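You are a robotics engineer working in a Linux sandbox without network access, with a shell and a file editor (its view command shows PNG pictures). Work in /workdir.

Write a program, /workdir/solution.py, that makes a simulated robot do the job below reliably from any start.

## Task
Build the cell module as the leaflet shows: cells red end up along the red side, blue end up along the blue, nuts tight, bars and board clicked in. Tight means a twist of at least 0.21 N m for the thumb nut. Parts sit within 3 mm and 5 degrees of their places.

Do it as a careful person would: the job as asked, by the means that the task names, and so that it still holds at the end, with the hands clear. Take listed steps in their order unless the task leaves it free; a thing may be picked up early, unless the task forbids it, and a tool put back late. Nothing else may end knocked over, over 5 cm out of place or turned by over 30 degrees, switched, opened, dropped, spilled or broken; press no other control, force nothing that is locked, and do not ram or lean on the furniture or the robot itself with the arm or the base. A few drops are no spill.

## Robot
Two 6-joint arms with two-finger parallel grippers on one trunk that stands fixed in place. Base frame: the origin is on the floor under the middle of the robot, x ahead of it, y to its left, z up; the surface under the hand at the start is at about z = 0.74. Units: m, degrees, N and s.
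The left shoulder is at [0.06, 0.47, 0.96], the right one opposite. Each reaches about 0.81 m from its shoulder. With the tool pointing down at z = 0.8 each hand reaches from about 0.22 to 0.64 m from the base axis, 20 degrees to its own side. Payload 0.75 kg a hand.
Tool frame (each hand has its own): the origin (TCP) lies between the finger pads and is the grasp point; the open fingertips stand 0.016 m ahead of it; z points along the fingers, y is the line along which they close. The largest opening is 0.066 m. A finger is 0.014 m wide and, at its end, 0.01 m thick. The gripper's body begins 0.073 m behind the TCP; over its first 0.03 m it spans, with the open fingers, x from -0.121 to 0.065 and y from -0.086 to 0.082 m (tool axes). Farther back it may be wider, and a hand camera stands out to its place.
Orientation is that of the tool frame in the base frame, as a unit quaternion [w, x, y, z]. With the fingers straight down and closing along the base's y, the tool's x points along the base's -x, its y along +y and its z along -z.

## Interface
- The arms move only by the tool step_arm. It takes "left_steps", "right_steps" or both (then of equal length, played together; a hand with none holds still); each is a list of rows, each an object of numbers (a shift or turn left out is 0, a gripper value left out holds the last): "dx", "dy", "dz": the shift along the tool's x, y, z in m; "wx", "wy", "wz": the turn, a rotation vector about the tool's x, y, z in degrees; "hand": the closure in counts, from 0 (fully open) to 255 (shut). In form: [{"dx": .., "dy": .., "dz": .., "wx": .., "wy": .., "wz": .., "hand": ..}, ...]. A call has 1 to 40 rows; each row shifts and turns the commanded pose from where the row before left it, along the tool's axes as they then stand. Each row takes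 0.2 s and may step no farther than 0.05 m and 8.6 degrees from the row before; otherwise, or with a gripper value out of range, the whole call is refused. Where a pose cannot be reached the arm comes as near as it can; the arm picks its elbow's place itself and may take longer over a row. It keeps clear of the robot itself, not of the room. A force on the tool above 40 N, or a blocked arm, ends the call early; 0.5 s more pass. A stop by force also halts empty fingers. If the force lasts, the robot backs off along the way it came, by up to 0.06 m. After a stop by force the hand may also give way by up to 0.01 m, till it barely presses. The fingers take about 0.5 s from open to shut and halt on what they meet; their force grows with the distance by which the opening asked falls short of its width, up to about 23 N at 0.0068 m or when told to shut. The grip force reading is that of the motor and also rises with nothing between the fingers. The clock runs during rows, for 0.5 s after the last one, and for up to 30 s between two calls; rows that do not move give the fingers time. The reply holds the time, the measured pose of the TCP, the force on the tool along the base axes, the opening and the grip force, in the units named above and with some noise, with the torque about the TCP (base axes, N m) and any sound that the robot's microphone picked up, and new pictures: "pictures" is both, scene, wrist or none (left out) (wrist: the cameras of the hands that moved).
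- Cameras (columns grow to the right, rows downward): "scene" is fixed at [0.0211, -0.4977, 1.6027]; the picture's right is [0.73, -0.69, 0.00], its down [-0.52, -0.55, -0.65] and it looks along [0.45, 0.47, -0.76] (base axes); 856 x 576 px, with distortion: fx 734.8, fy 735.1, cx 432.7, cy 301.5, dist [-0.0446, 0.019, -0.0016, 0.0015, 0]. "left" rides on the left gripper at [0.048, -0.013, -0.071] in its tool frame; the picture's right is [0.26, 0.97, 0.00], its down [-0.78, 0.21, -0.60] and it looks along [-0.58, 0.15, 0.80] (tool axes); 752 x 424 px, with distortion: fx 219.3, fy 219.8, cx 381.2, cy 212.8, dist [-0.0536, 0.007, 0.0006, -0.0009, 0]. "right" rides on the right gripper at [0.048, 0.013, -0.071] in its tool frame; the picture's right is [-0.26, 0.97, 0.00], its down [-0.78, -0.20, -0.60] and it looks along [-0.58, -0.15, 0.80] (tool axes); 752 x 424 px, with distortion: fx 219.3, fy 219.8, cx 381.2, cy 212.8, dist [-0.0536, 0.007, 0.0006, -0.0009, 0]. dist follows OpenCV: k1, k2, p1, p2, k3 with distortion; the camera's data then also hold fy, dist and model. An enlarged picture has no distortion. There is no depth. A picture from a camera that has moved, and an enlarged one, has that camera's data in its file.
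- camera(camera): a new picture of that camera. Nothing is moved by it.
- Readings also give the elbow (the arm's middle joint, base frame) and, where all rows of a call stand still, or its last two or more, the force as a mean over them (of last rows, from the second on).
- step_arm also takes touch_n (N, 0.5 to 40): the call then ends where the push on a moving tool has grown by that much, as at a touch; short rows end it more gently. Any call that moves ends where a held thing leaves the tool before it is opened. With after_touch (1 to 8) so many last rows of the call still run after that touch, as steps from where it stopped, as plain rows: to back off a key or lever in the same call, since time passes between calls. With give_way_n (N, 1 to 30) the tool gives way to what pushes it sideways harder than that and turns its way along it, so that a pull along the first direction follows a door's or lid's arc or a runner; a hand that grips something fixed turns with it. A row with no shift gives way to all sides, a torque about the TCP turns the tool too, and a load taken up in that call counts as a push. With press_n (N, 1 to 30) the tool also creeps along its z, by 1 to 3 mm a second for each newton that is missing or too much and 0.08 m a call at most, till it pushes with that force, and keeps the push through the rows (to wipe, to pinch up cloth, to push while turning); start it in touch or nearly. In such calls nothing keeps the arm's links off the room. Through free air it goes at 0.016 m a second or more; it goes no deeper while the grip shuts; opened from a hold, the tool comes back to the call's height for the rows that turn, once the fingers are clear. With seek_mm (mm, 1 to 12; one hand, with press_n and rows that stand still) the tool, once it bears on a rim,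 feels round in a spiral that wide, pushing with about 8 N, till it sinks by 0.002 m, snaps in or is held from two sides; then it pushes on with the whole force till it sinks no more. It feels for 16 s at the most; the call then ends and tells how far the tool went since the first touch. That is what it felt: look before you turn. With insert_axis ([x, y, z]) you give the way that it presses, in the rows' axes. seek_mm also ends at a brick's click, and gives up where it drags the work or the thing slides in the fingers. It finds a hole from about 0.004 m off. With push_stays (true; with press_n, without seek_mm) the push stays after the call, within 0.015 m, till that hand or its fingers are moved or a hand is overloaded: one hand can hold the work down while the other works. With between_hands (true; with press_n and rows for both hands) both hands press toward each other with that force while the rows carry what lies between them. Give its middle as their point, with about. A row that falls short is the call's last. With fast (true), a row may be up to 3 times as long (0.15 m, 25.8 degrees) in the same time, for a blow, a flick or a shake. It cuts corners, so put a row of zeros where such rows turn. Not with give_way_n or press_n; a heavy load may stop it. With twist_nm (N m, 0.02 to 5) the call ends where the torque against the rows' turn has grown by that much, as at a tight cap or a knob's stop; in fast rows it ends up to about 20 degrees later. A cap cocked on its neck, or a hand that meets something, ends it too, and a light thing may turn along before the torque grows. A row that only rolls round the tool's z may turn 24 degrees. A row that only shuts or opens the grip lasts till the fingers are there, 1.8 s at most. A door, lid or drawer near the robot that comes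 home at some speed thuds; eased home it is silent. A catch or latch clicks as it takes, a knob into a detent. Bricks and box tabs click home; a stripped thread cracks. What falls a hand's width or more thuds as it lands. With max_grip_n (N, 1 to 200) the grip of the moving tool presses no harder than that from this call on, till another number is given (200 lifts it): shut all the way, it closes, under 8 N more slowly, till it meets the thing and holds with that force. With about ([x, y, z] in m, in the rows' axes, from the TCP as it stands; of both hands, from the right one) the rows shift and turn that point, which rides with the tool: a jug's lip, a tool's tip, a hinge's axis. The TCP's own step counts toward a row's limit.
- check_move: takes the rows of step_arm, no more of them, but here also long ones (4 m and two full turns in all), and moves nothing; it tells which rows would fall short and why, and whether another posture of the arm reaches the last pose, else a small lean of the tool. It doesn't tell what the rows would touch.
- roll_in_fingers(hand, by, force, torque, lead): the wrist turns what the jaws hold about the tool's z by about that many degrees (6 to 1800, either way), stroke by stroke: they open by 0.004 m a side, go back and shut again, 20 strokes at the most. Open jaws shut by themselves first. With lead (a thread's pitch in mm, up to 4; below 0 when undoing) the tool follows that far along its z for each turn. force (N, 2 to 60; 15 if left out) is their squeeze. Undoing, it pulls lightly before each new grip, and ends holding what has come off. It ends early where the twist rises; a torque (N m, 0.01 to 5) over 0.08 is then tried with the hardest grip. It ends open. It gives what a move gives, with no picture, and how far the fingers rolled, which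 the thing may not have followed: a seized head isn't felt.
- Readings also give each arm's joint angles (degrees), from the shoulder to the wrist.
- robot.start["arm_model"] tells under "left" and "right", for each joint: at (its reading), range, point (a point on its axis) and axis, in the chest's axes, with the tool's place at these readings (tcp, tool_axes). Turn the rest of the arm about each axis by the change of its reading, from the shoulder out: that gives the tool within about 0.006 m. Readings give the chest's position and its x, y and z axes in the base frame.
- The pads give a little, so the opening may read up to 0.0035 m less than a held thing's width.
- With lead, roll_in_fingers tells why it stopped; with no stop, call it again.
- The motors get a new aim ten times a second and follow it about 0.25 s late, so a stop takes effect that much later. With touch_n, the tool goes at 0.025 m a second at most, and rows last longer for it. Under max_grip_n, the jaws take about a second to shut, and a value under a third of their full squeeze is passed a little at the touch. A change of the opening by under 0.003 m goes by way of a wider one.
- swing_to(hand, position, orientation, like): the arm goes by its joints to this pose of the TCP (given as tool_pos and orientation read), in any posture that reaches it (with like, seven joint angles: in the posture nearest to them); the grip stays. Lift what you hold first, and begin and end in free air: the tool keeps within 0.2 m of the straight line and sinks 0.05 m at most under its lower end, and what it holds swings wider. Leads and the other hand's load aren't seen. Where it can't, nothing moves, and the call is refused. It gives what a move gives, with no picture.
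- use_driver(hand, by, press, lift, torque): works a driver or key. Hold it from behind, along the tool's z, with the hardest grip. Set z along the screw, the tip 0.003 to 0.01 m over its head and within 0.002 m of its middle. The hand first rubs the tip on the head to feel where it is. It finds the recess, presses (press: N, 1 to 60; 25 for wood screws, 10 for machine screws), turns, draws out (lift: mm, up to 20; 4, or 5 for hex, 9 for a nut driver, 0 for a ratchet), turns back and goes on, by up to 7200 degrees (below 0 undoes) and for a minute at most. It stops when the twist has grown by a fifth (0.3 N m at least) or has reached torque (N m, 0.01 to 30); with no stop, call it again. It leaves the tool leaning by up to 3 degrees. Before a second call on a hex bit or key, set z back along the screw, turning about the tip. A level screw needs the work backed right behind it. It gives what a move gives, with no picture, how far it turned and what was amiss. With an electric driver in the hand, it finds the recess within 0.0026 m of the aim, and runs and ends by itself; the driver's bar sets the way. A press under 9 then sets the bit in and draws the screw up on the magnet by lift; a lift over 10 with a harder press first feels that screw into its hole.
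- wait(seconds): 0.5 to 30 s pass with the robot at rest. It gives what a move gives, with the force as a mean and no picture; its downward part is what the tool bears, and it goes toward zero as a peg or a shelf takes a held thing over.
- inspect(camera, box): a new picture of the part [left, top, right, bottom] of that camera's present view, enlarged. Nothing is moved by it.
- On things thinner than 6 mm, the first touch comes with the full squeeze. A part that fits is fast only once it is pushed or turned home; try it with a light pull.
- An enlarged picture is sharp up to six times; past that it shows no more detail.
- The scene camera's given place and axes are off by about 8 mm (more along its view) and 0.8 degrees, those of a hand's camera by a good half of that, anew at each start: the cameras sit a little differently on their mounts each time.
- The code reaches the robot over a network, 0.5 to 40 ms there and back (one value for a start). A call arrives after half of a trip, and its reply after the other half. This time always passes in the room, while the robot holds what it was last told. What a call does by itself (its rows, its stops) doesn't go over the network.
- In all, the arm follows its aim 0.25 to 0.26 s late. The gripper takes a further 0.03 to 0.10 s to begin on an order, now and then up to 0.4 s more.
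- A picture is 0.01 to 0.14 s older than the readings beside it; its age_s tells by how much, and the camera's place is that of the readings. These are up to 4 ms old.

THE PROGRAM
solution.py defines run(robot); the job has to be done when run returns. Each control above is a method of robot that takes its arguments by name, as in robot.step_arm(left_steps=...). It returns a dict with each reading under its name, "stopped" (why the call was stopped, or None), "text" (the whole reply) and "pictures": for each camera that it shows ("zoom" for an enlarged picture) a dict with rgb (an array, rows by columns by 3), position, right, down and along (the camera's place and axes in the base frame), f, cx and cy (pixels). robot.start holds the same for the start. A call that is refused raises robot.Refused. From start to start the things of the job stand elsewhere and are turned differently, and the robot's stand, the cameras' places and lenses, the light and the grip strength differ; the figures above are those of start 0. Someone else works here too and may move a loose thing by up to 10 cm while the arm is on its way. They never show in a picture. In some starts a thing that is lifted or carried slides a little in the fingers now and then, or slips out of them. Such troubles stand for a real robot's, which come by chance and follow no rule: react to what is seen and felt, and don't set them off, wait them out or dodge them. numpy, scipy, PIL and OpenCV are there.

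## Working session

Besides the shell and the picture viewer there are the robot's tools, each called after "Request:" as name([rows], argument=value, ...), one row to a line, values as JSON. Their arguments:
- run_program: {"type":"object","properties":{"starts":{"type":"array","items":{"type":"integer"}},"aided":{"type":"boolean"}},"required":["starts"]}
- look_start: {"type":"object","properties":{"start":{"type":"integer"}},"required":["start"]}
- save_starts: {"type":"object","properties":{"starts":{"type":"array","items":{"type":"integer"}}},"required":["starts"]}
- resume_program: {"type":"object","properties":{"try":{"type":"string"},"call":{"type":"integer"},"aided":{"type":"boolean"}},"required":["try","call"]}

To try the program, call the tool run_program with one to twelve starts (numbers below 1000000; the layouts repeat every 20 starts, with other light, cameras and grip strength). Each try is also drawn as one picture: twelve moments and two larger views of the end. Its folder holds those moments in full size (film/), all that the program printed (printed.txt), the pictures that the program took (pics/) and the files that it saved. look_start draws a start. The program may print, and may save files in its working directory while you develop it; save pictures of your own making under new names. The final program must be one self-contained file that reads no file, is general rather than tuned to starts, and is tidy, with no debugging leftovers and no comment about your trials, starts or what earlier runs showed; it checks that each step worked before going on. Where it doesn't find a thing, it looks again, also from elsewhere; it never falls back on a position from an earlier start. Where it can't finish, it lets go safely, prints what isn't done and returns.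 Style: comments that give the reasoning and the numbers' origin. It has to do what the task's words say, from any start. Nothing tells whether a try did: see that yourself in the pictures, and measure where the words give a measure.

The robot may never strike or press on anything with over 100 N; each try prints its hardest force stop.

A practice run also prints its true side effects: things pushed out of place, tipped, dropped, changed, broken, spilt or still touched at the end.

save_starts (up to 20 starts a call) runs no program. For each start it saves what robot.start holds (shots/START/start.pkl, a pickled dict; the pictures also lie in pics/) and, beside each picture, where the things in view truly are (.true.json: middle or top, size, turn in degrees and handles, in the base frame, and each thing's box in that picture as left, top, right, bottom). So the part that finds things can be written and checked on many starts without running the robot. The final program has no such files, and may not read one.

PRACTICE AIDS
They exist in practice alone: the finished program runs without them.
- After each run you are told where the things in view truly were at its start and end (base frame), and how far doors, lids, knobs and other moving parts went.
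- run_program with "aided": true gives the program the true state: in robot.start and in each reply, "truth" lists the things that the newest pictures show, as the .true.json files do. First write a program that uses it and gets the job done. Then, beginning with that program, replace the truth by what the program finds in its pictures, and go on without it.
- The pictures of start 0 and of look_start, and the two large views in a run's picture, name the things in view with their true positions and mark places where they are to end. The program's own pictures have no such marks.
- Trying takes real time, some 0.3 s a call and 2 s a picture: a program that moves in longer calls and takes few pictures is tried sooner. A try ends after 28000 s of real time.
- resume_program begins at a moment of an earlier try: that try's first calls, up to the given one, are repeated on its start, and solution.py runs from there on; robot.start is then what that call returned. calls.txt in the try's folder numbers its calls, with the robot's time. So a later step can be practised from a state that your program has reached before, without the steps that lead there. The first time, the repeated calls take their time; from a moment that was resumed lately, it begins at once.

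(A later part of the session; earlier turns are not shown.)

```bash
cd /workdir && cat src/p5_map.py
```

```text
# ---------------------------------------------------------------- the map

class Body:
    """Anything that the map places: a pose in its parent's frame, with slots for that pose's error."""

    def __init__(self, parent, local):
        self.parent, self.local, self.slots = parent, local, None

    @property
    def pose(self):
        return self.local if self.parent is None else self.parent.pose @ self.local

    def correct(self, error):
        self.local = nudged(self.local, error)

    def leverage(self):
        """The nudge of this body for an error in each slot of the map."""
        rows, axes = np.zeros((6, Map.SLOTS)), EYE
        if self.parent is not None:
            above = self.parent.pose
            rows, axes = carry(self.pose[:3, 3] - above[:3, 3]) @ self.parent.leverage(), above[:3, :3]
        rows[:, self.slots] = both(axes)
        return rows


class Chain(Body):
    """An arm. Its tool is not where the motors say: each joint is off by a fixed angle and by one
    that grows with the load on it, and the shoulder stands a little shifted and tilted."""

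    # The task gives 2 to 6 degrees for the sum of them at the tool.
    DOUBT = spread(*[1.3 * DEG] * 3, *[2.5 * DEG] * 3, *[6 * MM] * 3, *[0.7 * DEG] * 2, 0.02, 0.02, 0.1, 0.1)

    def __init__(self, shoulder):
        super().__init__(None, np.eye(4))
        self.shoulder, self.errors, self.q = shoulder, np.zeros(15), np.zeros(6)

    def foot(self):
        return pose(turn([*self.errors[9:11], 0]), self.shoulder + self.errors[6:9])

    @staticmethod
    def load(q):
        """The lever of the hand's weight about the four joints that can bear it."""
        links = frames(q)
        return jacobian(links, apply(links[5], (-0.015, 0, 0)))[2, 1:5]

    def offsets(self, q):
        return self.errors[:6] + np.r_[0, self.errors[11:] * self.load(q), 0]

    def tool_at(self, q):
        return self.foot() @ frames(q + self.offsets(q))[-1]

    def angles_for(self, tool):
        q = angles(inv(self.foot()) @ tool)
        return None if np.isnan(q).any() else q - self.offsets(q - self.errors[:6])

    def place(self, q):
        self.q, self.local = q, self.tool_at(q)

    def correct(self, error):
        self.errors = self.errors + error
        self.place(self.q)

    def leverage(self):
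        foot, point = self.foot(), self.local[:3, 3]
        joints = jacobian([foot @ m for m in frames(self.q + self.offsets(self.q))], point)
        rows = np.zeros((6, Map.SLOTS))
        rows[:, self.slots] = np.c_[joints, carry(point - foot[:3, 3])[:, :5], joints[:, 1:5] * self.load(self.q)]
        return rows


class Part(Body, Solid):
    def __init__(self, kind, where):
        super().__init__(None, where)
        self.kind, self.shape = kind, SHAPES[kind]

    @property
    def base(self):
        """A seated top hides the holder, and stands in for it."""
        return self.parent if self.kind == "top" and isinstance(self.parent, Part) else self

    def snapshot(self):
        return Solid(self.shape, self.pose)


def flat_doubt(sideways, turned):
    """The doubt of a part that rests on something level."""
    return spread(sideways, sideways, 0.2 * MM, 0.1 * DEG, 0.1 * DEG, turned)


# The doubt of a first guess at a part that may lie at any slant.
SLANTED = spread(5 * MM, 5 * MM, 8 * MM, *[10 * DEG] * 3)
UNSEEN, GONE, DOUBTFUL, THERE = range(4)


@functools.cache
def ways_to_lie(kind):
    """The rests of a kind, and after them slants some 22 degrees apart, for a part that leans on something."""
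    shape, ways, around = SHAPES[kind], list(RESTS[kind]), 2 * np.pi if kind == "top" else np.pi
    for tilt in np.linspace(0, np.pi, 9):
        count = 1 if kind in ROUND else int(np.sin(tilt) * around / (22 * DEG)) + 1
        for side in np.arange(count) * around / count:
            rest = pose(rx(tilt) @ rz(side))
            solid = Solid(shape, shift(z=-apply(rest, shape.points)[:, 2].min()) @ rest)
            seen = Swatches(solid, [], solid.middle + 0.4 * UP, 40)
            colour = max((colour for _, colour, _ in RESTS[kind]), key=list(seen.colours).count)
            points = apply(inv(solid.pose), seen.points[seen.colours == colour]) / MM
            if len(points):
                ways.append((solid.pose, colour, points[norm(points - points.mean(0), axis=1).argmin()]))
    return ways


class Map:
    """One Kalman filter over both arms' errors, the cameras' mounts and the poses of all parts,
    so that every picture both calibrates the arm and places the parts that it shows."""

    SLOTS = 240
    AREA = np.array([[0.2, -0.64], [0.84, 0.64]])

    def __init__(self):
        self.doubt = np.zeros((self.SLOTS, self.SLOTS))
        self.bodies, self.suspects, self.templates, self.verdicts = [], [], {}, {}
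        # The kinds of which a part has been dropped or can't be found, and may lie anyhow.
        self.tumbled = set()

    def add(self, body, doubt):
        taken = [slot for b in self.bodies for slot in b.slots]
        body.slots = np.setdiff1d(np.arange(self.SLOTS), taken)[:len(doubt)]
        self.bodies.append(body)
        self.loosen(body, doubt, keep=0)
        return body

    def remove(self, body):
        self.bodies.remove(body)

    def loosen(self, body, doubt, keep=1.0):
        self.doubt[body.slots] *= keep
        self.doubt[:, body.slots] *= keep
        self.doubt[np.ix_(body.slots, body.slots)] += doubt

    def attach(self, part, parent, local, doubt):
        part.parent, part.local = parent, local
        self.loosen(part, doubt, keep=0)

    def parts(self, kind=None):
        found = [b for b in self.bodies if isinstance(b, Part) and kind in (None, b.kind) and b not in self.suspects]
        return sorted(found, key=lambda part: list(SHAPES).index(part.kind))

    def solids(self, but=()):
        return [part.snapshot() for part in self.parts() if part not in but]

    def between(self, body, camera):
        """Leverage on the pose of a body as a camera sees it."""
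        return body.leverage() - carry(body.pose[:3, 3] - camera.pose[:3, 3]) @ camera.leverage()

    def surprise(self, rows, information, evidence):
        """The square of how many spreads the map would have to move for this evidence."""
        doubt = rows @ self.doubt @ rows.T
        pull = np.linalg.solve(np.eye(len(rows)) + information @ doubt, evidence)
        return pull @ doubt @ pull

    def absorb(self, rows, information, evidence):
        cross = self.doubt @ rows.T
        gain = cross @ inv(np.eye(len(rows)) + information @ rows @ cross)
        error = gain @ evidence
        self.doubt -= gain @ information @ cross.T
        self.doubt = (self.doubt + self.doubt.T) / 2
        for body in self.bodies:
            body.correct(error[body.slots])

    def locate(self, view, part, new=False, strict=False):
        """Fit one part to the picture and learn from it, if enough of its edges and colours agree.
        Says whether it is THERE, GONE, DOUBTFUL or, with too little of it in view, UNSEEN."""
        solid, rows = part.snapshot(), self.between(part, view.camera)
        others = view.backdrop or self.solids(but=[part])
        if view.scale(solid.middle) > 1.4 / MM:
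            solid.shape = CLOSE_UPS.get(part.kind, part.shape)
        marks = apply(solid.pose, solid.shape.points[solid.shape.tints != HIDDEN][::3])
        screens = [p for p in self.parts() if p is not part and p.kind not in ("rack", "stand")]
        clear = first_hits(screens, view.eye, unit(marks - view.eye))[0] > norm(marks - view.eye, axis=1)
        shown = (view.sees(marks) & clear).mean()
        if shown < (0.15 if not new else 0.6 if solid.shape.radius > 0.08 else 0.75):
            return UNSEEN
        doubt = rows @ self.doubt @ rows.T + spread(*[0.5 * MM] * 3, *[0.3 * DEG] * 3)
        outline, information, evidence = self.best_fit(view, part, solid.shape, doubt, others)
        if len(outline.points) < FEWEST_EDGES:
            return UNSEEN
        solid = outline.solid
        if new and any(p.distance(solid.middle[None])[0] < 4 * MM for p in screens):
            return UNSEEN
        agreement, merit = outline.agreement(), Swatches(solid, others, view.eye, 30).merit(view)
        self.report(view, part, outline, agreement, shown, merit)
        strict = strict or new or self.uncertainty(view, part) > 0.012
        # A cell is often first seen among others, which spoils its colours; other parts lie on bare table.
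        needed = 0.68 if new and part.kind != "cell" else 0.55 if strict else 0.35
        if agreement + max(merit - 0.75, 0) < (0.75 if strict else 0.6) or merit < needed:
            return UNSEEN if shown < 0.5 else GONE if agreement < 0.35 and merit < 0.4 else DOUBTFUL
        # The shapes are right to about 0.15 mm, which limits how well their size tells their distance.
        ray = solid.middle - view.eye
        blur = spread(*[0.1 * MM] * 3, *[0.15 * MM / solid.shape.radius] * 3)
        blur[:3, :3] += np.outer(ray, ray) * (0.2 * MM / solid.shape.radius) ** 2
        softer = inv(np.eye(6) + information @ blur)
        information, evidence = softer @ information, softer @ evidence
        # A first guess at a part's place, or a place that it has left, says nothing about the arm;
        # nor does the leaflet, whose print and lean are known only roughly.
        if part.kind == "leaflet":
            self.loosen(part, flat_doubt(0.01, 3 * DEG), keep=0)
            rows = part.leverage()
        elif part.base.parent is None and (new or self.surprise(rows, information, evidence) > 25):
            self.loosen(part.base, flat_doubt(0.02, 10 * DEG))
        self.absorb(rows, information, evidence)
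        view.pose = view.camera.pose
        return THERE

    @staticmethod
    def best_fit(view, part, shape, doubt, others):
        """A long part's long edges fit anywhere along it, and a row of like features fits one place along;
        so where the first fit leaves doubt, shifts along the part are tried as well."""
        best = outline, _, _ = fit(view, Solid(shape, part.pose), doubt, others)
        if part.kind not in LONG or part.base.parent is not None or outline.agreement() < 0.3:
            return best
        slips = [s * PITCHES[part.kind] for s in SIDES if part.kind in PITCHES and outline.agreement() < 0.95]
        if outline.crosswise.sum() > 5 and outline.agreement(outline.crosswise) < 0.4:
            slips += [s * slip * MM for slip in range(5, 31, 5) for s in SIDES]
        needed = outline.agreement() + (0.05 if part.kind in PITCHES else 0.12)
        for along in map(shift, slips):
            rival, information, evidence = fit(view, Solid(shape, part.pose @ along), doubt + flat_doubt(2 * MM, 0),
                                               others, guess=outline.solid.pose @ along)
            if (len(rival.points) > 0.7 * len(outline.points) and rival.agreement() > needed
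                    and rival.crosswise.sum() > 5 and rival.agreement(rival.crosswise) > 0.6):
                best = rival, information, evidence + information @ gap(part.pose @ along, part.pose)
                needed = rival.agreement()
                Map.report_slide(part, along, outline, rival)  # dev
        return best

    def seek(self, view, part, slide):
        """Look for a member of the module up to about twice slide from where the map has it, and
        take the rest of the module along. Returns whether it was found."""
        base, basis = part.base, root(flat_doubt(slide, 5 * slide))
        home, x = base.local, align(view, part.snapshot(), basis, self.solids(but=[part]))
        base.local = nudged(part.pose, basis @ x) @ inv(part.pose) @ home
        self.loosen(base, flat_doubt(9 * MM, 3 * DEG))
        found = self.locate(view, part) == THERE
        if not found:
            base.local = home
        return found

    def bare(self, view, solid):
        """Whether the picture shows nothing but table where a solid would stand, and 10 mm round it."""
        steps = np.arange(-0.1, 0.1, 3 * MM)
        points = np.stack(np.meshgrid(solid.middle[0] + steps, solid.middle[1] + steps, TABLE), -1).reshape(-1, 3)
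        points = points[solid.distance(points) < 0.01]
        hidden = first_hits(self.solids(), view.eye, unit(points - view.eye))[0] < np.inf
        points = points[view.sees(points) & ~hidden]
        share = (view.rate(points, WOOD, 2) > 0.25).mean() if len(points) else 1
        self.report_bare(share, len(points))
        return share > 0.75

    def report_bare(self, *args):
        pass

    def report(self, *args):
        pass

    def uncertainty(self, view, part):
        rows = self.between(part, view.camera)[:2]
        return np.sqrt(np.trace(rows @ self.doubt @ rows.T))

    def template(self, kind, way, towards):
        """Swatches of a resting part, for the nearest of a few directions from which it may be seen."""
        key = (kind, way, *towards)
        if key not in self.templates:
            solid = Solid(SHAPES[kind], ways_to_lie(kind)[way][0])
            eye = solid.middle + 0.4 * rz(towards[0] * 30 * DEG) @ ry(towards[1] * 15 * DEG) @ UP
            # A cell may stand in the rack, and the board in its stand, which hide their feet.
            housed = way == 0 and kind in ("cell", "board")
            cover = [Solid(COLLAR, shift())] if housed else []
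            self.templates[key] = Swatches(solid, cover, eye, 36 if kind == "rack" else 16, ground=not housed)
        return self.templates[key]

    def guesses(self, view, kind, way):
        """Poses at which the picture has the colours of this kind of part, the best first."""
        rest, colour, key = ways_to_lie(kind)[way]
        key, slanted = apply(rest, np.array(key) * MM), way >= len(RESTS[kind])
        upright = kind in ROUND and abs(rest[2, 2]) > 0.99
        step = (8 if kind == "rack" else 2 if upright else 4) * MM
        spots = np.stack(np.meshgrid(*(np.arange(a, b, step) for a, b in self.AREA.T), TABLE + key[2]), -1)
        spots = spots[view.sees(spots)]
        if slanted:
            spots = np.concatenate([spots, self.piled(spots)])
        blur = min(step, 3 * MM) * 0.8 * view.f / (view.eye[2] - TABLE)
        spots = spots[view.rate(spots, colour, blur) > 0.45]
        depth, behind = first_hits(self.solids(), view.eye, unit(spots - view.eye))
        spots = spots[(depth > norm(spots - view.eye, axis=1) + 4 * MM) & (behind != colour) & (behind != HIDDEN)]
        to = unit(view.eye - spots)
        bins = np.rint(np.c_[np.arctan2(to[:, 1], to[:, 0]) / (30 * DEG), np.arccos(to[:, 2]) / (15 * DEG)])
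        found = []
        for azimuth, slant in np.unique(bins, axis=0):
            here = spots[(bins == (azimuth, slant)).all(1)]
            for yaw in np.arange(0, 360, 360 if upright else 12 if slanted else 6):
                swatches, axes = self.template(kind, way, (round(azimuth - yaw / 30) % 12, slant)), rz(yaw * DEG)
                if colour not in swatches.colours:
                    continue
                points = here[:, None] + (swatches.points - key) @ axes.T
                scores = swatches.score(view.rate(points, swatches.colours, blur))
                found += [(scores[i], pose(axes, here[i] - axes @ key) @ rest)
                          for i in np.argsort(-scores)[:400 if upright else 4] if scores[i] > 0.45]
        kept = []
        for score, where in sorted(found, key=lambda guess: -guess[0]):
            middle = apply(where, SHAPES[kind].middle)
            if all(norm(middle - other) > 0.018 for other in kept):
                kept.append(middle)
                yield score, where

    def piled(self, spots):
        """Those of the spots that have a part under them, raised by its height there."""
        sky = np.array([0.5, 0, 50.0])
        rays = unit(spots - sky)
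        depth = first_hits([p for p in self.parts() if p.kind != "leaflet"], sky, rays)[0]
        under = depth < np.inf
        return spots[under] + np.outer(sky[2] + rays[under, 2] * depth[under] - TABLE, UP)

    def slanted_guesses(self, view, kind):
        """Poses at any slant. Colours tell those apart poorly, so the likeliest are ranked by their edges."""
        others, ranked = self.solids(), []
        found = [guess for way in range(len(RESTS[kind]), len(ways_to_lie(kind)))
                 for guess in itertools.islice(self.guesses(view, kind, way), 2)]
        for _, where in sorted(found, key=first, reverse=True)[:16]:
            outline = fit(view, Solid(SHAPES[kind], where), SLANTED, others)[0]
            solid = outline.solid
            if len(outline.points) >= FEWEST_EDGES and apply(solid.pose, solid.shape.points)[:, 2].min() > TABLE - 0.012:
                ranked.append((outline.agreement() + Swatches(solid, others, view.eye, 30).merit(view), solid.pose))
        return sorted(ranked, key=first, reverse=True)

    def discover(self, view, kind, fallen, unsettled):
        """Add the parts of this kind that the picture shows and the map lacks."""
        rests = len(RESTS[kind])
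        for way in range(rests + (kind in self.tumbled) if fallen else 1):
            if not self.lacks(kind):
                break
            failures, slanted = 0, way == rests
            for score, where in self.slanted_guesses(view, kind) if slanted else self.guesses(view, kind, way):
                where = where if slanted else self.raised(kind, where, view)
                middle = apply(where, SHAPES[kind].middle)[None]
                if any(p.distance(middle)[0] < (0.04 if p in unsettled and p.kind == kind else 4 * MM)
                       for p in self.parts() if p.kind not in ("rack", "stand")):
                    continue
                part = self.add(Part(kind, where), SLANTED if slanted else flat_doubt(5 * MM, 4 * DEG))
                part.score = score
                self.tie(part, view)
                new = [part]
                if kind == "board" and way == 0 and self.lacks("stand"):
                    new.append(self.add(Part("stand", shift(z=-6 * MM)), flat_doubt(MM, DEG)))
                    new[1].parent = part
                if self.locate(view, part, new=True) == THERE:
                    for other in new[1:]:
                        self.rebase(other, None)
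                else:
                    failures += 1
                    for body in new:
                        self.remove(body)
                if failures > 4 or not self.lacks(kind):
                    break

    def lacks(self, kind):
        return COUNTS[kind] - len(self.parts(kind))

    def rebase(self, part, parent):
        """Let a part ride with another parent, staying where it is and as well known as it is."""
        rows, where = part.leverage(), part.pose
        if parent is not None:
            rows = both(parent.pose[:3, :3].T) @ self.between(part, parent)
            where = inv(parent.pose) @ where
        part.parent, part.local = parent, where
        self.derive(part, rows, 0)

    def derive(self, part, rows, own):
        cross = rows @ self.doubt
        self.doubt[part.slots], self.doubt[:, part.slots] = cross, cross.T
        self.doubt[np.ix_(part.slots, part.slots)] = own + cross @ rows.T

    def tie(self, part, view):
        """A new part was placed through the camera, so it shares the camera's errors on the table."""
        ray = part.pose[:3, 3] - view.eye
        onto = np.zeros((6, 6))
        onto[:3, :3], onto[5, 5] = EYE - np.outer(ray, UP) / ray[2], 1
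        self.derive(part, onto @ carry(ray) @ view.camera.leverage(), self.doubt[np.ix_(part.slots, part.slots)])

    def raised(self, kind, where, view):
        """A cell that stands in the rack stands on its floor."""
        for rack in self.parts("rack") if kind == "cell" else ():
            if rack.distance(where[None, :3, 3])[0] < 2 * MM:
                ray = apply(where, (0, 0, CELL_LENGTH)) - view.eye
                return shift(*ray * RACK_FLOOR / ray[2]) @ where
        return where

    def study(self, view, fallen=False):
        """Check the known parts against a picture, large and unlike ones first, drop the loose ones
        that are gone, and add new ones. Returns the parts that it confirmed."""
        self.verdicts = verdicts = {}
        tried = {}
        for part in 2 * self.parts():
            unsure = self.uncertainty(view, part)
            # While the camera is unsure by a good part of the cells' spacing, one could pass for another.
            vague = unsure > 0.012 and part.kind in ("cell", "stand")
            if not (vague or verdicts.get(part) == THERE or unsure > 0.6 * tried.get(part, np.inf)):
                verdicts[part], tried[part] = self.locate(view, part), unsure
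        known = self.parts()
        unsettled = [part for part in known if self.uncertainty(view, part) > 0.008]
        # A part that doesn't fit stands aside, so that it can be found anew if it was shifted or misread.
        self.suspects = [part for part in known if verdicts.get(part) in (GONE, DOUBTFUL) and part.parent is None
                         and not any(other.parent is part for other in known)
                         and (part.kind not in ROUND or part not in unsettled)][:8]
        for kind in RESTS:
            self.discover(view, kind, fallen, unsettled)
        new = [part for part in self.parts() if part not in known]
        while self.suspects:
            part = self.suspects.pop()
            replaced = any(p.kind == part.kind and norm(p.middle - part.middle) < 0.02 for p in new)
            if replaced or self.lacks(part.kind) < 0 or verdicts[part] == GONE and part not in unsettled:
                self.remove(part)
        return new + [part for part in known if verdicts.get(part) == THERE]
```

```bash
cd /workdir && cat src/p6_eye.py src/p7_arm.py
```

```text
# ---------------------------------------------------------------- an arm as the map knows it

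def pose_in(reply, side):
    return pose(Rotation.from_quat(np.roll(reply[side + "_orientation"], -1)).as_matrix(), reply[side + "_tool_pos"])


def camera_in(picture):
    axes = np.array([picture[k] for k in ("right", "down", "along")]).T
    return pose(Rotation.from_matrix(axes).as_matrix(), picture["position"])


class Limb:
    """Where an arm's tool and camera truly are, and what its camera shows."""

    # What the arm's model leaves unexplained; it changes as the posture does.
    SLACK = spread(*[0.6 * MM] * 3, *[0.15 * DEG] * 3)

    def __init__(self, start, world, side):
        self.world, self.side, self.other, self.offering = world, side, None, False
        self.shoulder = np.add(start["chest position"], start["arm_model"][side]["point"][1])
        self.outward = np.sign(self.shoulder[1])
        self.chain = world.add(Chain(self.shoulder), Chain.DOUBT)
        self.tool = world.add(Body(self.chain, np.eye(4)), self.SLACK)
        self.mount = inv(pose_in(start, side)) @ camera_in(start["pictures"][side])
        self.camera = world.add(Body(self.tool, self.mount), spread(*[4 * MM] * 3, *[0.4 * DEG] * 3))
        self.opening, self.wood = start[side + "_grip_width"], np.array([190, 172, 145], np.float32)
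        self.follow(pose_in(start, side))

    def follow(self, reading):
        """Take over a tool pose as the motors read it."""
        q = angles(shift(*-self.shoulder) @ reading)
        keep = 0.95 * np.exp(-norm(q - self.chain.q) / 0.8)
        self.chain.place(q)
        self.tool.local = nudged(np.eye(4), keep * gap(self.tool.local, np.eye(4)))
        self.world.loosen(self.tool, (1 - keep ** 2) * self.SLACK, keep)

    def view_of(self, picture):
        """A picture of this hand's camera, placed by the readings that came with it."""
        self.follow(camera_in(picture) @ inv(self.mount))
        view = View(picture, self.camera)
        self.hide_hands(view)
        self.wood = view.balance(self.wood)
        return view

    def hide_hands(self, view):
        view.free[:] = 1
        # The fingers are black, and lie so near the lens that their hulls cover much more than they do.
        dark = cv2.morphologyEx(np.uint8((view.rgb < 0.42 * self.wood).all(2)), cv2.MORPH_OPEN, np.ones((5, 5)))
        for hull in finger_hulls(self.opening, 2 * MM):
            view.mask(apply(self.tool.pose, hull), cv2.dilate(dark, np.ones((9, 9))) > 0)
        # A hand that offers a cell lies behind it, and is as dull in colour as the room.
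        if self.other.offering:
            view.backdrop = [Solid(BACKDROP, view.pose @ shift(z=view.depth(self.other.tool.pose[:3, 3]) + 0.05))]
        for hull in finger_hulls(self.other.opening, 2 * MM) + [HAND_BODY] * (not self.other.offering):
            corners = apply(self.other.tool.pose, hull)
            if view.depth(corners).min() > 0.01:
                view.mask(corners)

    def find_mount(self, view):
        """Learn how the camera sits on the hand from where it sees the open fingertips."""
        view.free[:] = 1
        rows = self.world.between(self.tool, self.camera)
        doubt = rows @ self.world.doubt @ rows.T
        solid = Solid(None, self.tool.pose)
        outline, information, evidence = fit(view, solid, doubt, [], FingerOutline)
        self.world.report(view, None, outline, outline.agreement(), 1, 1)
        if outline.agreement() > 0.6:
            softer = inv(np.eye(6) + information @ spread(*[0.4 * MM] * 3, *[2 * DEG] * 3))
            self.world.absorb(rows, softer @ information, softer @ evidence)
            view.pose = self.camera.pose
        self.hide_hands(view)


# ---------------------------------------------------------------- moving an arm

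# The TCP's height for long moves: a cell in the fingers then clears the finished module by 0.02 m.
TRAVEL = TABLE + 0.21
# The part of a hand camera's picture that looks between and past the fingers.
BOX = [150, 0, 610, 259]


class Trouble(Exception):
    """A step didn't go as planned; the caller may try again."""


def blend(a, b, t):
    return nudged(a, t * gap(b, a))


def hand_pose(place, azimuth, tilt=0.0, roll=0.0):
    """The tool pointing down at a place, its tip swung out towards the azimuth by the tilt."""
    return pose(rz(azimuth) @ ry(-tilt) @ DOWN @ rz(roll), place)


def lowest(tools):
    """How far down the hand and a cell in its fingers reach, for each tool pose."""
    return (tools[..., 2, :3] @ np.array(HAND_BODY + [(0, 0, 0.065)]).T).min(-1) + tools[..., 2, 3]


def counts(width):
    return int(np.clip(round(255 * (1 - width / WIDEST)), 0, 255))


class Arm(Limb):
    """Moves the true tool, allowing for the arm's errors and for its joints' friction."""

    # A moving joint trails its command by a bias and a friction band. These first guesses come
    # from stepping each joint to and fro; every move then refines them.
    BIAS = np.array([0, -0.4, -0.1, 0, 0.15, -0.05]) * DEG
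    BAND = np.array([0.15, 0.7, 0.55, 0.25, 0.3, 0.28]) * DEG
    # N m per radian, from the torque that the readings show for a joint's lag.
    STIFFNESS = np.array([43, 265, 227, 10, 37, 10.4])
    # Joint ranges from arm_model with a reserve; the elbow is kept off its stretch, where it is vague.
    LOWEST = np.array([-165, -95, 26, -160, 12, -165]) * DEG
    HIGHEST = np.array([165, 68.5, 170, 160, 121, 165]) * DEG

    def __init__(self, robot, world, side):
        super().__init__(robot.start, world, side)
        self.robot, self.reply = robot, robot.start
        self.command, self.astray = pose_in(robot.start, side), True
        self.friction = np.c_[self.BIAS, self.BAND]
        self.friction_doubt = np.tile(spread(0.3 * DEG, 0.1 * DEG), (6, 1, 1))
        self.heading = np.zeros(6)
        self.held, self.grasp, self.parked, self.snaps = None, None, False, 0
        self.mishaps, self.fumbled = [], False

    def strain(self, tools):
        """For true tool poses, a cost that grows as the elbow nears its stretch and the other joints
        their limits; inf beyond them. Poses like one at which something went wrong cost more."""
        q = angles(inv(self.chain.foot()) @ tools) - self.chain.errors[:6]
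        room = np.minimum(q - self.LOWEST, self.HIGHEST - q) / DEG
        cost = np.square(np.maximum(1 - room / [20, 12, 25, 40, 20, 20], 0)) @ [1, 1, 3, 2, 2, 1]
        for mishap in self.mishaps:
            parallel = (tools[..., :3, :3] * mishap[:3, :3]).sum((-1, -2)) > 1 + 2 * np.cos(25 * DEG)
            cost += 4 * (parallel & (norm(tools[..., :2, 3] - mishap[:2, 3], axis=-1) < 0.02))
        return np.where((room > 0).all(-1), cost + 0.1 * q[..., 5] ** 2, np.inf)

    def solve(self, tool):
        q = self.chain.angles_for(tool @ inv(self.tool.local))
        if q is None:
            raise Trouble(f"the {self.side} arm can't reach a pose on its way")
        return q

    def commanded(self):
        q = angles(shift(*-self.shoulder) @ self.command)
        return self.chain.q if np.isnan(q).any() else q

    def listen(self, reply):
        """A catch snaps as it takes and pops as it comes undone; the count tells how many hold."""
        heard = " ".join(re.findall(r"heard:.*", reply["text"]))
        self.snaps += heard.count("snap") - heard.count("pop")
        return reply

    def hear(self, reply):
        self.reply = self.listen(reply)
        for arm in (self, self.other):
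            arm.opening = reply[arm.side + "_grip_width"]
            arm.follow(pose_in(reply, arm.side))
        return reply

    def lose_command(self):
        """After a stop, or a call that steers itself, the command is only known to be near the tool."""
        self.command = pose_in(self.reply, self.side)
        self.astray = "pose is now the measured one" not in self.reply["text"]
        self.heading[:] = 0

    def send(self, commands, hand=None):
        """Play a list of joint commands as rows."""
        rows = []
        for q in commands:
            target = shift(*self.shoulder) @ frames(q)[-1]
            step = gap(target, self.command)
            # A row may go 0.05 m and 8.6 degrees.
            for left in range(int(max(norm(step[:3]) / 0.048, norm(step[3:]) / (8.3 * DEG))) + 1, 0, -1):
                then = blend(self.command, target, 1 / left)
                row = gap(inv(self.command) @ then, np.eye(4)) / [1, 1, 1, DEG, DEG, DEG]
                rows.append(dict(zip(("dx", "dy", "dz", "wx", "wy", "wz"), row.tolist())))
                self.command = then
        if hand is not None:
            rows[0]["hand"] = counts(hand)
        for k in range(0, len(rows), 40):
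            self.hear(self.robot.step_arm(**{self.side + "_steps": rows[k:k + 40]}))
            if self.reply["stopped"]:
                self.lose_command()
                raise Trouble(f"the {self.side} arm was stopped: {self.reply['stopped']}")
            if self.held and self.empty():
                raise Trouble(f"the {self.held.kind} slipped out of the {self.side} hand")

    def trace(self, path, hand=None, free=True):
        """Go through joint readings, leading each joint by its friction in the way that it turns."""
        begin = before = self.chain.q
        lead, commands = self.commanded() - before, []
        for q in path:
            turning = np.abs(q - before) > 0.04 * DEG
            self.heading = np.where(turning, np.sign(q - before), self.heading)
            lead = np.where(turning, self.friction[:, 0] + self.friction[:, 1] * self.heading, lead)
            before = np.where(turning, q, before)
            commands.append(before + lead)
        self.send(commands, hand)
        if free:
            self.learn_friction(np.abs(before - begin) > 0, norm(before - begin))

    def learn_friction(self, turned, travel):
        trail = self.commanded() - self.chain.q
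        self.friction_doubt[:, 0, 0] += (0.05 * DEG) ** 2 + (0.005 * travel) ** 2
        for j in np.flatnonzero(turned):
            row, doubt = np.array([1, self.heading[j]]), self.friction_doubt[j]
            gain = doubt @ row / (row @ doubt @ row + (0.15 * DEG) ** 2)
            self.friction[j] += gain * np.clip(trail[j] - row @ self.friction[j], -DEG, DEG)
            doubt -= np.outer(gain, row @ doubt)

    @staticmethod
    def eased(step, pace):
        """Fractions of a way at pace metres (or 200 times as many degrees) a row, slow at both ends."""
        rows = int(1.25 * max(norm(step[:3]) / pace, norm(step[3:]) / (200 * pace * DEG))) + 1
        speed = np.minimum(np.minimum(np.arange(rows), np.arange(rows)[::-1]) + 1, 3)
        return np.cumsum(speed) / speed.sum()

    def glide(self, target, pace=0.015, hand=None, free=True):
        """A straight move of the true tool."""
        here = self.tool.pose
        self.trace([self.solve(blend(here, target, t)) for t in self.eased(gap(target, here), pace)], hand, free)

    def regain_command(self):
        """swing_to is the one call that sets the command outright; it needs free air."""
        if self.astray:
            here = self.reply
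            self.command = pose_in(here, self.side)
            self.hear(self.robot.swing_to(hand=self.side, position=here[self.side + "_tool_pos"],
                                          orientation=here[self.side + "_orientation"],
                                          like=here[self.side + "_joint angles"]))
            self.astray = False

    def swing(self, target, hand=None):
        """A long move by the joints, which neither dips below its ends nor bulges towards the leaflet."""
        self.regain_command()
        begin, end = self.chain.q, self.solve(target)
        swept = max(np.abs(end - begin).max(), norm(gap(target, self.tool.pose)[3:]))
        floor = min(lowest(self.tool.pose), lowest(target), TABLE + 0.16)
        front = max(self.tool.pose[0, 3], target[0, 3], 0.62)
        path = []
        for t in self.eased(np.r_[0.5 * norm((end - begin)[:3]), 0, 0, swept], 0.035):
            q = begin + t * (end - begin)
            tool = self.chain.tool_at(q)
            kept = self.chain.angles_for(shift(min(front - tool[0, 3], 0), 0, max(floor - lowest(tool), 0)) @ tool)
            path.append(q if kept is None or t > 0.999 else kept)
        self.trace(path, hand)

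    def lifted(self, tool, rise):
        """The pose so much higher, its tip swung outwards as far as reaching it takes."""
        tool = shift(z=rise) @ tool
        sideways = unit(np.cross(tool[:3, 3] - self.shoulder, UP))
        for swung in np.arange(0, 40, 2) * DEG:
            for back in (0, 0.02, 0.04) if swung > 30 * DEG else (0,):
                there = nudged(tool, np.r_[back * np.cross(sideways, UP), swung * sideways])
                if self.strain(there) < np.inf:
                    return there
        return tool

    def rise(self):
        if self.tool.pose[2, 3] < TRAVEL - 0.02:
            if self.astray:
                self.glide(self.lifted(self.tool.pose, 0.035), pace=0.008, free=False)
                self.regain_command()
            self.descend(self.tool.pose, TRAVEL - self.tool.pose[2, 3], 0, pace=0.02)

    def descend(self, base, to, start, pace=0.012, hand=None):
        """Go straight down or up over a pose, between two heights above it."""
        shares = self.eased(np.r_[to - start, np.zeros(5)], pace)
        offset = gap(self.tool.pose, self.lifted(base, start))
        self.trace([self.solve(nudged(self.lifted(base, start + t * (to - start)), offset * max(1 - 2 * t, 0)))
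                    for t in shares], hand)

    def travel(self, base, to, hand=None):
        """Over everything on the table to a height above a pose."""
        self.other.park()
        self.rise()
        top = max(TRAVEL - base[2, 3], to)
        self.parked = False
        self.swing(self.lifted(base, top), hand)
        if top > to:
            self.descend(base, to, top, pace=0.02)

    def park(self):
        if not self.parked:
            self.rise()
            self.swing(hand_pose((0.27, 0.42 * self.outward, TABLE + 0.28), -0.2 * self.outward))
            self.parked = True

    def grip(self, width):
        self.hear(self.robot.step_arm(**{self.side + "_steps": [{"hand": counts(width)}]}))
        if self.reply["stopped"]:
            self.lose_command()

    def grips(self, width):
        """The pads give, so the opening reads about 1 mm less than what lies between them."""
        return abs(self.opening - width + MM) < 3 * MM

    def empty(self):
        return self.opening < 2 * MM

    def slid(self, since=None):
        """Whether the held part has slid by a third of the pads' length, or swung, from its grasp or a later pose."""
        moved = self.held.local @ (self.grasp.local if since is None else inv(since))
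        return norm(apply(moved, PINCH) - PINCH) > 7 * MM or norm(turn_of(moved[:3, :3])) > 12 * DEG

    def step_note(self, goal):
        pass

    def height_over(self, base):
        return self.tool.pose[2, 3] - base[2, 3]

    def push(self, base, force):
        """Press the fingertips straight down, over a pose. The joints are springs, so each is
        commanded on by its share of the torque; a lower pose alone would also shove sideways."""
        links = [self.chain.foot() @ m for m in frames(self.chain.q + self.chain.offsets(self.chain.q))]
        give = -force * jacobian(links, apply(self.tool.pose, PINCH))[2] / self.STIFFNESS
        self.heading = np.where(np.abs(give) > 0.1 * DEG, np.sign(give), self.heading)
        lead = self.friction[:, 0] + self.friction[:, 1] * self.heading
        end = self.solve(shift(z=self.height_over(base)) @ base) + lead + give
        self.send(np.linspace(self.commanded(), end, 2 + int(force / 2.5))[1:])

    def relax(self):
        """Take the tension out of the joints, so that the hand stays put when the fingers open."""
        self.heading[:] = 0
        self.send([self.chain.q + self.friction[:, 0]])

    def sink(self, base, force, rim=0.0):
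        """Lower the tool towards a pose in short steps, till something snaps in, or it bears on something
        and a push takes it no farther; nothing is expected above the rim. The force reading is mostly
        friction, so the touch is told by the tool's falling behind. Returns its height over the pose."""
        goal, snaps = self.height_over(base), self.snaps
        for _ in range(30):
            goal -= 3 * MM
            self.trace([self.solve(shift(z=goal) @ base)], free=goal > rim + 3 * MM)
            height = self.height_over(base)
            self.step_note(goal)
            if height - goal > 3 * MM:
                for share in np.linspace(0, force, 2 + force // 7)[1:]:
                    if self.snaps <= snaps and self.height_over(base) > height - 2.5 * MM:
                        self.push(base, share)
                goal = self.height_over(base)
                if goal > height - 2.5 * MM:
                    break
            if self.snaps > snaps or height < -8 * MM:
                break
        return self.height_over(base)

    def roll(self, angle, pace, twist=None):
        """Turn the wrist alone, at pace a row, till the torque against it has grown by twist.
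        Returns whether it was stopped."""
        count = int(abs(angle) / pace) + 1
        rows = [{"wz": angle / count / DEG}] * count
        for k in range(0, count, 40):
            self.hear(self.robot.step_arm(**{self.side + "_steps": rows[k:k + 40]}, **{"twist_nm": twist} if twist else {}))
            if self.reply["stopped"]:
                self.lose_command()
                return True
            self.command = self.command @ pose(rz(angle / count * len(rows[k:k + 40])))
        return False

    def twist(self):
        """The torque that the wrist's motor puts out, clockwise as the tool looks."""
        return -np.dot(self.reply[self.side + "_ft_torque"], pose_in(self.reply, self.side)[:3, 2])

    def view(self):
        return self.view_of(self.listen(self.robot.inspect(camera=self.side, box=BOX))["pictures"]["zoom"])

    def viewpoint(self, spot, distance, roll):
        """The least tilted tool pose from which the camera has the spot in the middle of what it sees
        past the fingers, or None."""
        back = shift(*-apply(self.mount, distance * unit(np.array([0, -0.42, 1]))))
        for tilt in np.arange(-10, 50, 5) * DEG:
            tool = hand_pose(spot, np.arctan2(*(spot - self.shoulder)[1::-1]), tilt, roll) @ back
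            if self.strain(tool) < 1.2:
                return tool
```

```bash
cd /workdir && cat src/p8_plan.py
```

```text
# ---------------------------------------------------------------- choosing how to hold a part

# The pads press hardest midway between the TCP and the fingertips.
PINCH = np.array([FINGER_X / 2, 0, 8 * MM])

FLIP = pose(rx(np.pi), (0, 0, CELL_LENGTH))
# From this far back the taker sees the whole of a part that it is offered.
STANDOFF = 0.07
# What a stop on the table adds to a route's cost.
DETOUR = 3


def hold(width, reach, closing=0, side=0, cost=0):
    """A way to hold a part, in mm and degrees: its width there, the point down to which the fingertips
    reach, the turn of the line of closing from the part's y, and the turn about the part's x from above
    to the side from which the hand comes."""
    return width * MM, pose(rx(side * DEG) @ rz(closing * DEG), np.multiply(reach, MM)), cost


# Fingers that close along a bar have its back under them when they press it in.
BAR_HOLDS = [hold(12.8, (0, 0, 12.2), a, cost=1.5 * np.cos(a * DEG) ** 2) for a in range(0, 180, 30)]
# The later holds of each kind are for a part that has fallen over, and leave room for the other hand.
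HOLDS = {
    "cell": [hold(21, (0, 0, 48)), hold(21, (0, 0, 22), side=180)],
    "strip": [hold(25, (0, 0, 22)), hold(25, (18, 0, 24), cost=6), hold(25, (36, 0, 22), cost=np.inf),
              hold(44, (12, 6, 22), side=90)],
    # Held across its ridge, the top hides the whole module from the camera.
    "top": [hold(13.6, (0, 0, 20), cost=3), hold(50, (0, 0, 16), 90)],
    "nut": [hold(30.4, (0, 0, 6.5)), hold(30.4, (0, 0, 16), side=180)],
    "red bar": BAR_HOLDS + [hold(10.4, (30, 5, 5.2), side=90)],
    "blue bar": BAR_HOLDS + [hold(10.4, (30, 5, 5.2), side=90)],
    "board": [hold(7.4, (0, 0, 18)), hold(40, (0, 0, 18), 90), hold(40, (0, 3, 8), 90, side=90)],
    # These hold nothing: the fingertips bear on a part from above to press it home.
    "bar's back": [hold(26, (0, 0, 10.3), a, cost=abs(a - 90) / 30) for a in (60, 90, 120)] + [hold(0, (0, 0, 30.6), cost=3)],
    "board's edge": [hold(14, (0, 0, 35.3), 90), hold(0, (0, 0, 35.3), cost=1)],
    "point": [hold(0, (0, 0, 0))],
}


def alike(kind):
    """The turns about its upright axis that leave a part looking the same."""
    return [pose(rz(a * DEG)) for a in range(0, 360, {"top": 360, "cell": 10, "nut": 10, "point": 10}.get(kind, 180))]


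@functools.cache
def hand_shape(opening_mm):
    """The gripper in boxes, from the task's figures and the finger wedges in the pictures."""
    x, half = FINGER_X / MM, opening_mm / 2
    rail, camera, mount = (-30, 34, -86, 86, -160, -73), (34, 68, -28, 28, -95, -62), (-125, -30, -36, 36, -160, -85)
    knuckles = (x - 22, x + 28, -half - 36, half + 36, -73, -28)
    boxes = [(BLACK, *box) for box in (rail, camera, mount, knuckles)]
    for s in SIDES:
        boxes += [(BLACK, x - 8.5, x + 7.5, s * half, s * (half + 10), -8, 16),
                  (BLACK, x - 14, x + 14, s * half, s * (half + 18), -28, -8)]
    return Shape(boxes)


def clearance(solid, obstacles, enough=0.015):
    """The least distance of a solid from the table and the obstacles, up to enough."""
    points = apply(solid.pose, solid.shape.points)
    least = enough
    for other in obstacles:
        near = points[norm(points - other.middle, axis=1) < other.shape.radius + least]
        if len(near) or norm(other.middle - solid.middle) < solid.shape.radius:
            least = min(least, other.distance(near).min(initial=least),
                        solid.distance(apply(other.pose, other.shape.skin)).min())
        if least == 0:
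            break
    return least


class Grasp:
    """The tool's pose in a part's frame for one hold, tilted about the line of closing to reach farther."""

    def __init__(self, kind, width, frame, cost, tilt):
        self.kind, self.width, self.tilt = kind, width, tilt
        axes = frame[:3, :3] @ ry(-tilt * DEG) @ DOWN
        # The fingertip's lower corner, 8 mm ahead of the pinch and 7 mm beside it, sets the height.
        self.pinch = apply(frame, (8 * abs(np.cos(tilt * DEG)) + 7 * abs(np.sin(tilt * DEG))) * MM * UP)
        # A nut is held on the wrist's axis, about which it will be turned.
        self.local = pose(axes, self.pinch - axes @ (PINCH * (kind != "nut", 1, 1)))
        self.cost = min((tilt / (22 if tilt > 0 else 14)) ** 2, 6 + abs(tilt) / 50) + 0.5 * (tilt != 0)
        # A part held far from its middle may droop.
        self.cost += (frame[0, 3] / 0.014) ** 2
        # At its seat a part goes in best from straight above, and a nut in no other way.
        self.seating = np.inf if tilt and kind == "nut" else cost + (tilt / 20) ** 2

    def skews(self):
        """Costs and turns by which the jaws may meet the part askew; they square it up as they shut."""
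        yield 0, np.eye(4)
        leans = {"strip": (0, -10, 10), "board": (0,)}.get(self.kind, ())
        for yaw, lean in itertools.product((0, -7, 7, -14, 14, -21, 21), leans):
            if yaw or lean:
                askew = shift(*self.pinch) @ pose(rz(yaw * DEG) @ rx(lean * DEG)) @ shift(*-self.pinch)
                yield 1 + (yaw / (13 if self.kind == "strip" else 5)) ** 2 + (lean / 5) ** 2, askew

    def opening(self, tool, where, picking):
        """How wide the jaws open to take the part, with more room if askew, or to let it go."""
        askew = 0 if self.kind in ROUND else norm(np.cross(tool[:3, 1], where[:3, :3] @ self.local[:3, 1]))
        return min(self.width + (13 * MM + 0.05 * askew if picking else 5.5 * MM), WIDEST)


@functools.cache
def grasps(kind):
    tilts = [0, 8, 16, 24, 32, 40, 46, 52, 58, -8, -16, -24, -32] + [74, 90, -90] * (kind in ROUND)
    return [Grasp(kind, width, frame @ pose(rz(half)), cost, tilt) for width, frame, cost in HOLDS[kind]
            for half in (0, np.pi)[:1 + (kind not in ROUND)] for tilt in tilts]


@functools.cache
def approaches(kind, picking):
    """For each grasp of a kind, the tool's poses in the part's frame, with what each costs."""
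    ways = [[(cost, same @ skew @ grasp.local) for same in alike(kind) for cost, skew in grasp.skews()
             if picking or not cost] for grasp in grasps(kind)]
    return np.array([[cost for cost, _ in row] for row in ways]), np.array([[m for _, m in row] for row in ways])


class Station:
    """A pose at which a part is taken or left, and how well each arm and grasp can do that there."""

    def __init__(self, kind, where, obstacles, rise=0.03, picking=False, seating=False):
        self.kind, self.where, self.obstacles, self.rise, self.picking = kind, where, obstacles, rise, picking
        self.extra, local = approaches(kind, picking)
        if seating:
            self.extra = self.extra + [[grasp.seating] for grasp in grasps(kind)]
        self.nominal, self.tools, self.strains, self.found = where @ local, {}, {}, {}

    def costs(self, arm):
        """The cost of each grasp and way, as far as the arm's joints go. A held part counts as it lies."""
        if arm not in self.strains:
            tools = self.tools[arm] = self.nominal.copy()
            if arm.held:
                tools[grasps(self.kind).index(arm.grasp)] @= inv(arm.held.local @ arm.grasp.local)
            down, strains = tools[..., 2, 2] < -0.5, np.full(self.extra.shape, np.inf)
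            strains[down] = np.maximum(arm.strain(tools[down]), arm.strain(shift(z=self.rise) @ tools[down]))
            self.strains[arm] = self.extra + strains
        return self.strains[arm]

    def bounds(self, arm):
        """The least that each grasp can cost here, or what it does cost where that has been worked out."""
        return np.array([self.found.get((arm, grasp), [bound])[0]
                         for grasp, bound in zip(grasps(self.kind), self.costs(arm).min(1))])

    def best(self, arm, grasp):
        """Cost and tool pose of the best way with this grasp, with the room round the hand counted in."""
        if (arm, grasp) not in self.found:
            g, best = grasps(self.kind).index(grasp), (np.inf, None)
            for k in np.argsort(self.costs(arm)[g]):
                cost, tool = self.costs(arm)[g, k], self.tools[arm][g, k]
                if cost >= best[0]:
                    break
                hand = Solid(hand_shape(round(grasp.opening(tool, self.where, self.picking) / MM)), tool)
                # The table's height is known better than the parts' places, so its room counts double.
                over = apply(tool, hand.shape.points)[:, 2].min() - TABLE
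                room = min(clearance(hand, self.obstacles), 2 * over + 2 * MM)
                cost += 2 * (1 - room / 0.015) ** 2 + 8 * max(1 - room / (3 * MM), 0)
                if room > 0.5 * MM and cost < best[0]:
                    best = (cost, tool)
            self.found[arm, grasp] = best
        return self.found[arm, grasp]


def choices(arms, stations, only):
    """Each arm and grasp (or only one grasp) with the least that it can cost to serve all these stations."""
    return [(grasp.cost + bound, arm, grasp) for arm in arms
            for grasp, bound in zip(grasps(stations[0].kind), sum(station.bounds(arm) for station in stations))
            if only in (None, grasp)]


def least(arms, stations, only=None):
    return min(choice[0] for choice in choices(arms, stations, only))


def choose(arms, stations, only=None):
    """Cost, arm and grasp of the best way to serve all these stations with one grasp."""
    best = (np.inf, None, None)
    for bound, arm, grasp in sorted(choices(arms, stations, only), key=first):
        if bound >= best[0]:
            break
        cost = grasp.cost + sum(station.best(arm, grasp)[0] for station in stations)
        if cost < best[0]:
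            best = (cost, arm, grasp)
    return best


def best_stop(arms, before, spots, target, only):
    """Cost, arm, grasp and spot of the best way for these arms from the stations before to one of the
    spots, and for either arm from there to the target with a new grasp."""
    anyone, best = [arms[0], arms[0].other], (np.inf, None, None, None)
    listed = [(least(arms, [*before, spot], only) + least(anyone, [spot, target]), spot) for spot in spots]
    for bound, spot in sorted(listed, key=first)[:40]:
        if bound + DETOUR < best[0] - 1:
            cost, arm, grasp = choose(arms, [*before, spot], only)
            best = min(best, (cost + choose(anyone, [spot, target])[0] + DETOUR, arm, grasp, spot), key=first)
    return best


@functools.cache
def passes(giving, taking):
    """The taker's tool poses, in the giver's tool frame, in which both hands fit on one part."""
    giver = [Solid(hand_shape(round(giving.width / MM) + spare), np.eye(4)) for spare in (0, 8)]
    taker = hand_shape(round(taking.width / MM) + 12)
    tools = [inv(giving.local) @ same @ taking.local for same in alike(giving.kind)[::1 + (giving.kind in ROUND)]]
    return [tool for tool in tools if norm(apply(tool, PINCH) - PINCH) > 0.02 or abs(tool[1, 1]) < 0.3
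            if all(clearance(Solid(taker, tool @ shift(z=-back)), giver) > 3 * MM for back in (0, 0.03))]


def meeting(giver, grasp):
    """Cost, giver's tool pose and taker's pose relative to it for passing a part above the module:
    each hand comes from its own side, and the taker's camera looks down past the giver's fingers."""
    side, best = giver.outward, (np.inf, None, None)
    ways = np.array([hand_pose((0, 0, 0), -side * azimuth * DEG, tilt * DEG, roll * DEG)
                     for azimuth in range(50, 131, 20) for tilt in range(30, 121, 15) for roll in range(0, 360, 30)])
    gives = np.concatenate([shift(x, y * side, TABLE + z) @ ways
                            for x in (0.32, 0.38, 0.44) for y in (-0.03, 0.03, 0.09) for z in (0.28, 0.34)])
    giving = np.where(lowest(gives) > TABLE + 0.15, giver.strain(gives), np.inf)
    gives, giving = gives[giving < 2], giving[giving < 2]
    for way in passes(giver.grasp, grasp):
        takes = gives @ way
        costs = giving + np.maximum(giver.other.strain(takes), giver.other.strain(takes @ shift(z=-STANDOFF)))
        costs += way[1, 0] ** 2 + 1 - takes[:, 2, 0]
        costs[(lowest(takes) < TABLE + 0.15) | (side * takes[:, 1, 2] < 0.3)] = np.inf
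        best = min(best, (costs.min(), gives[costs.argmin()], way), key=first)
    return best
```

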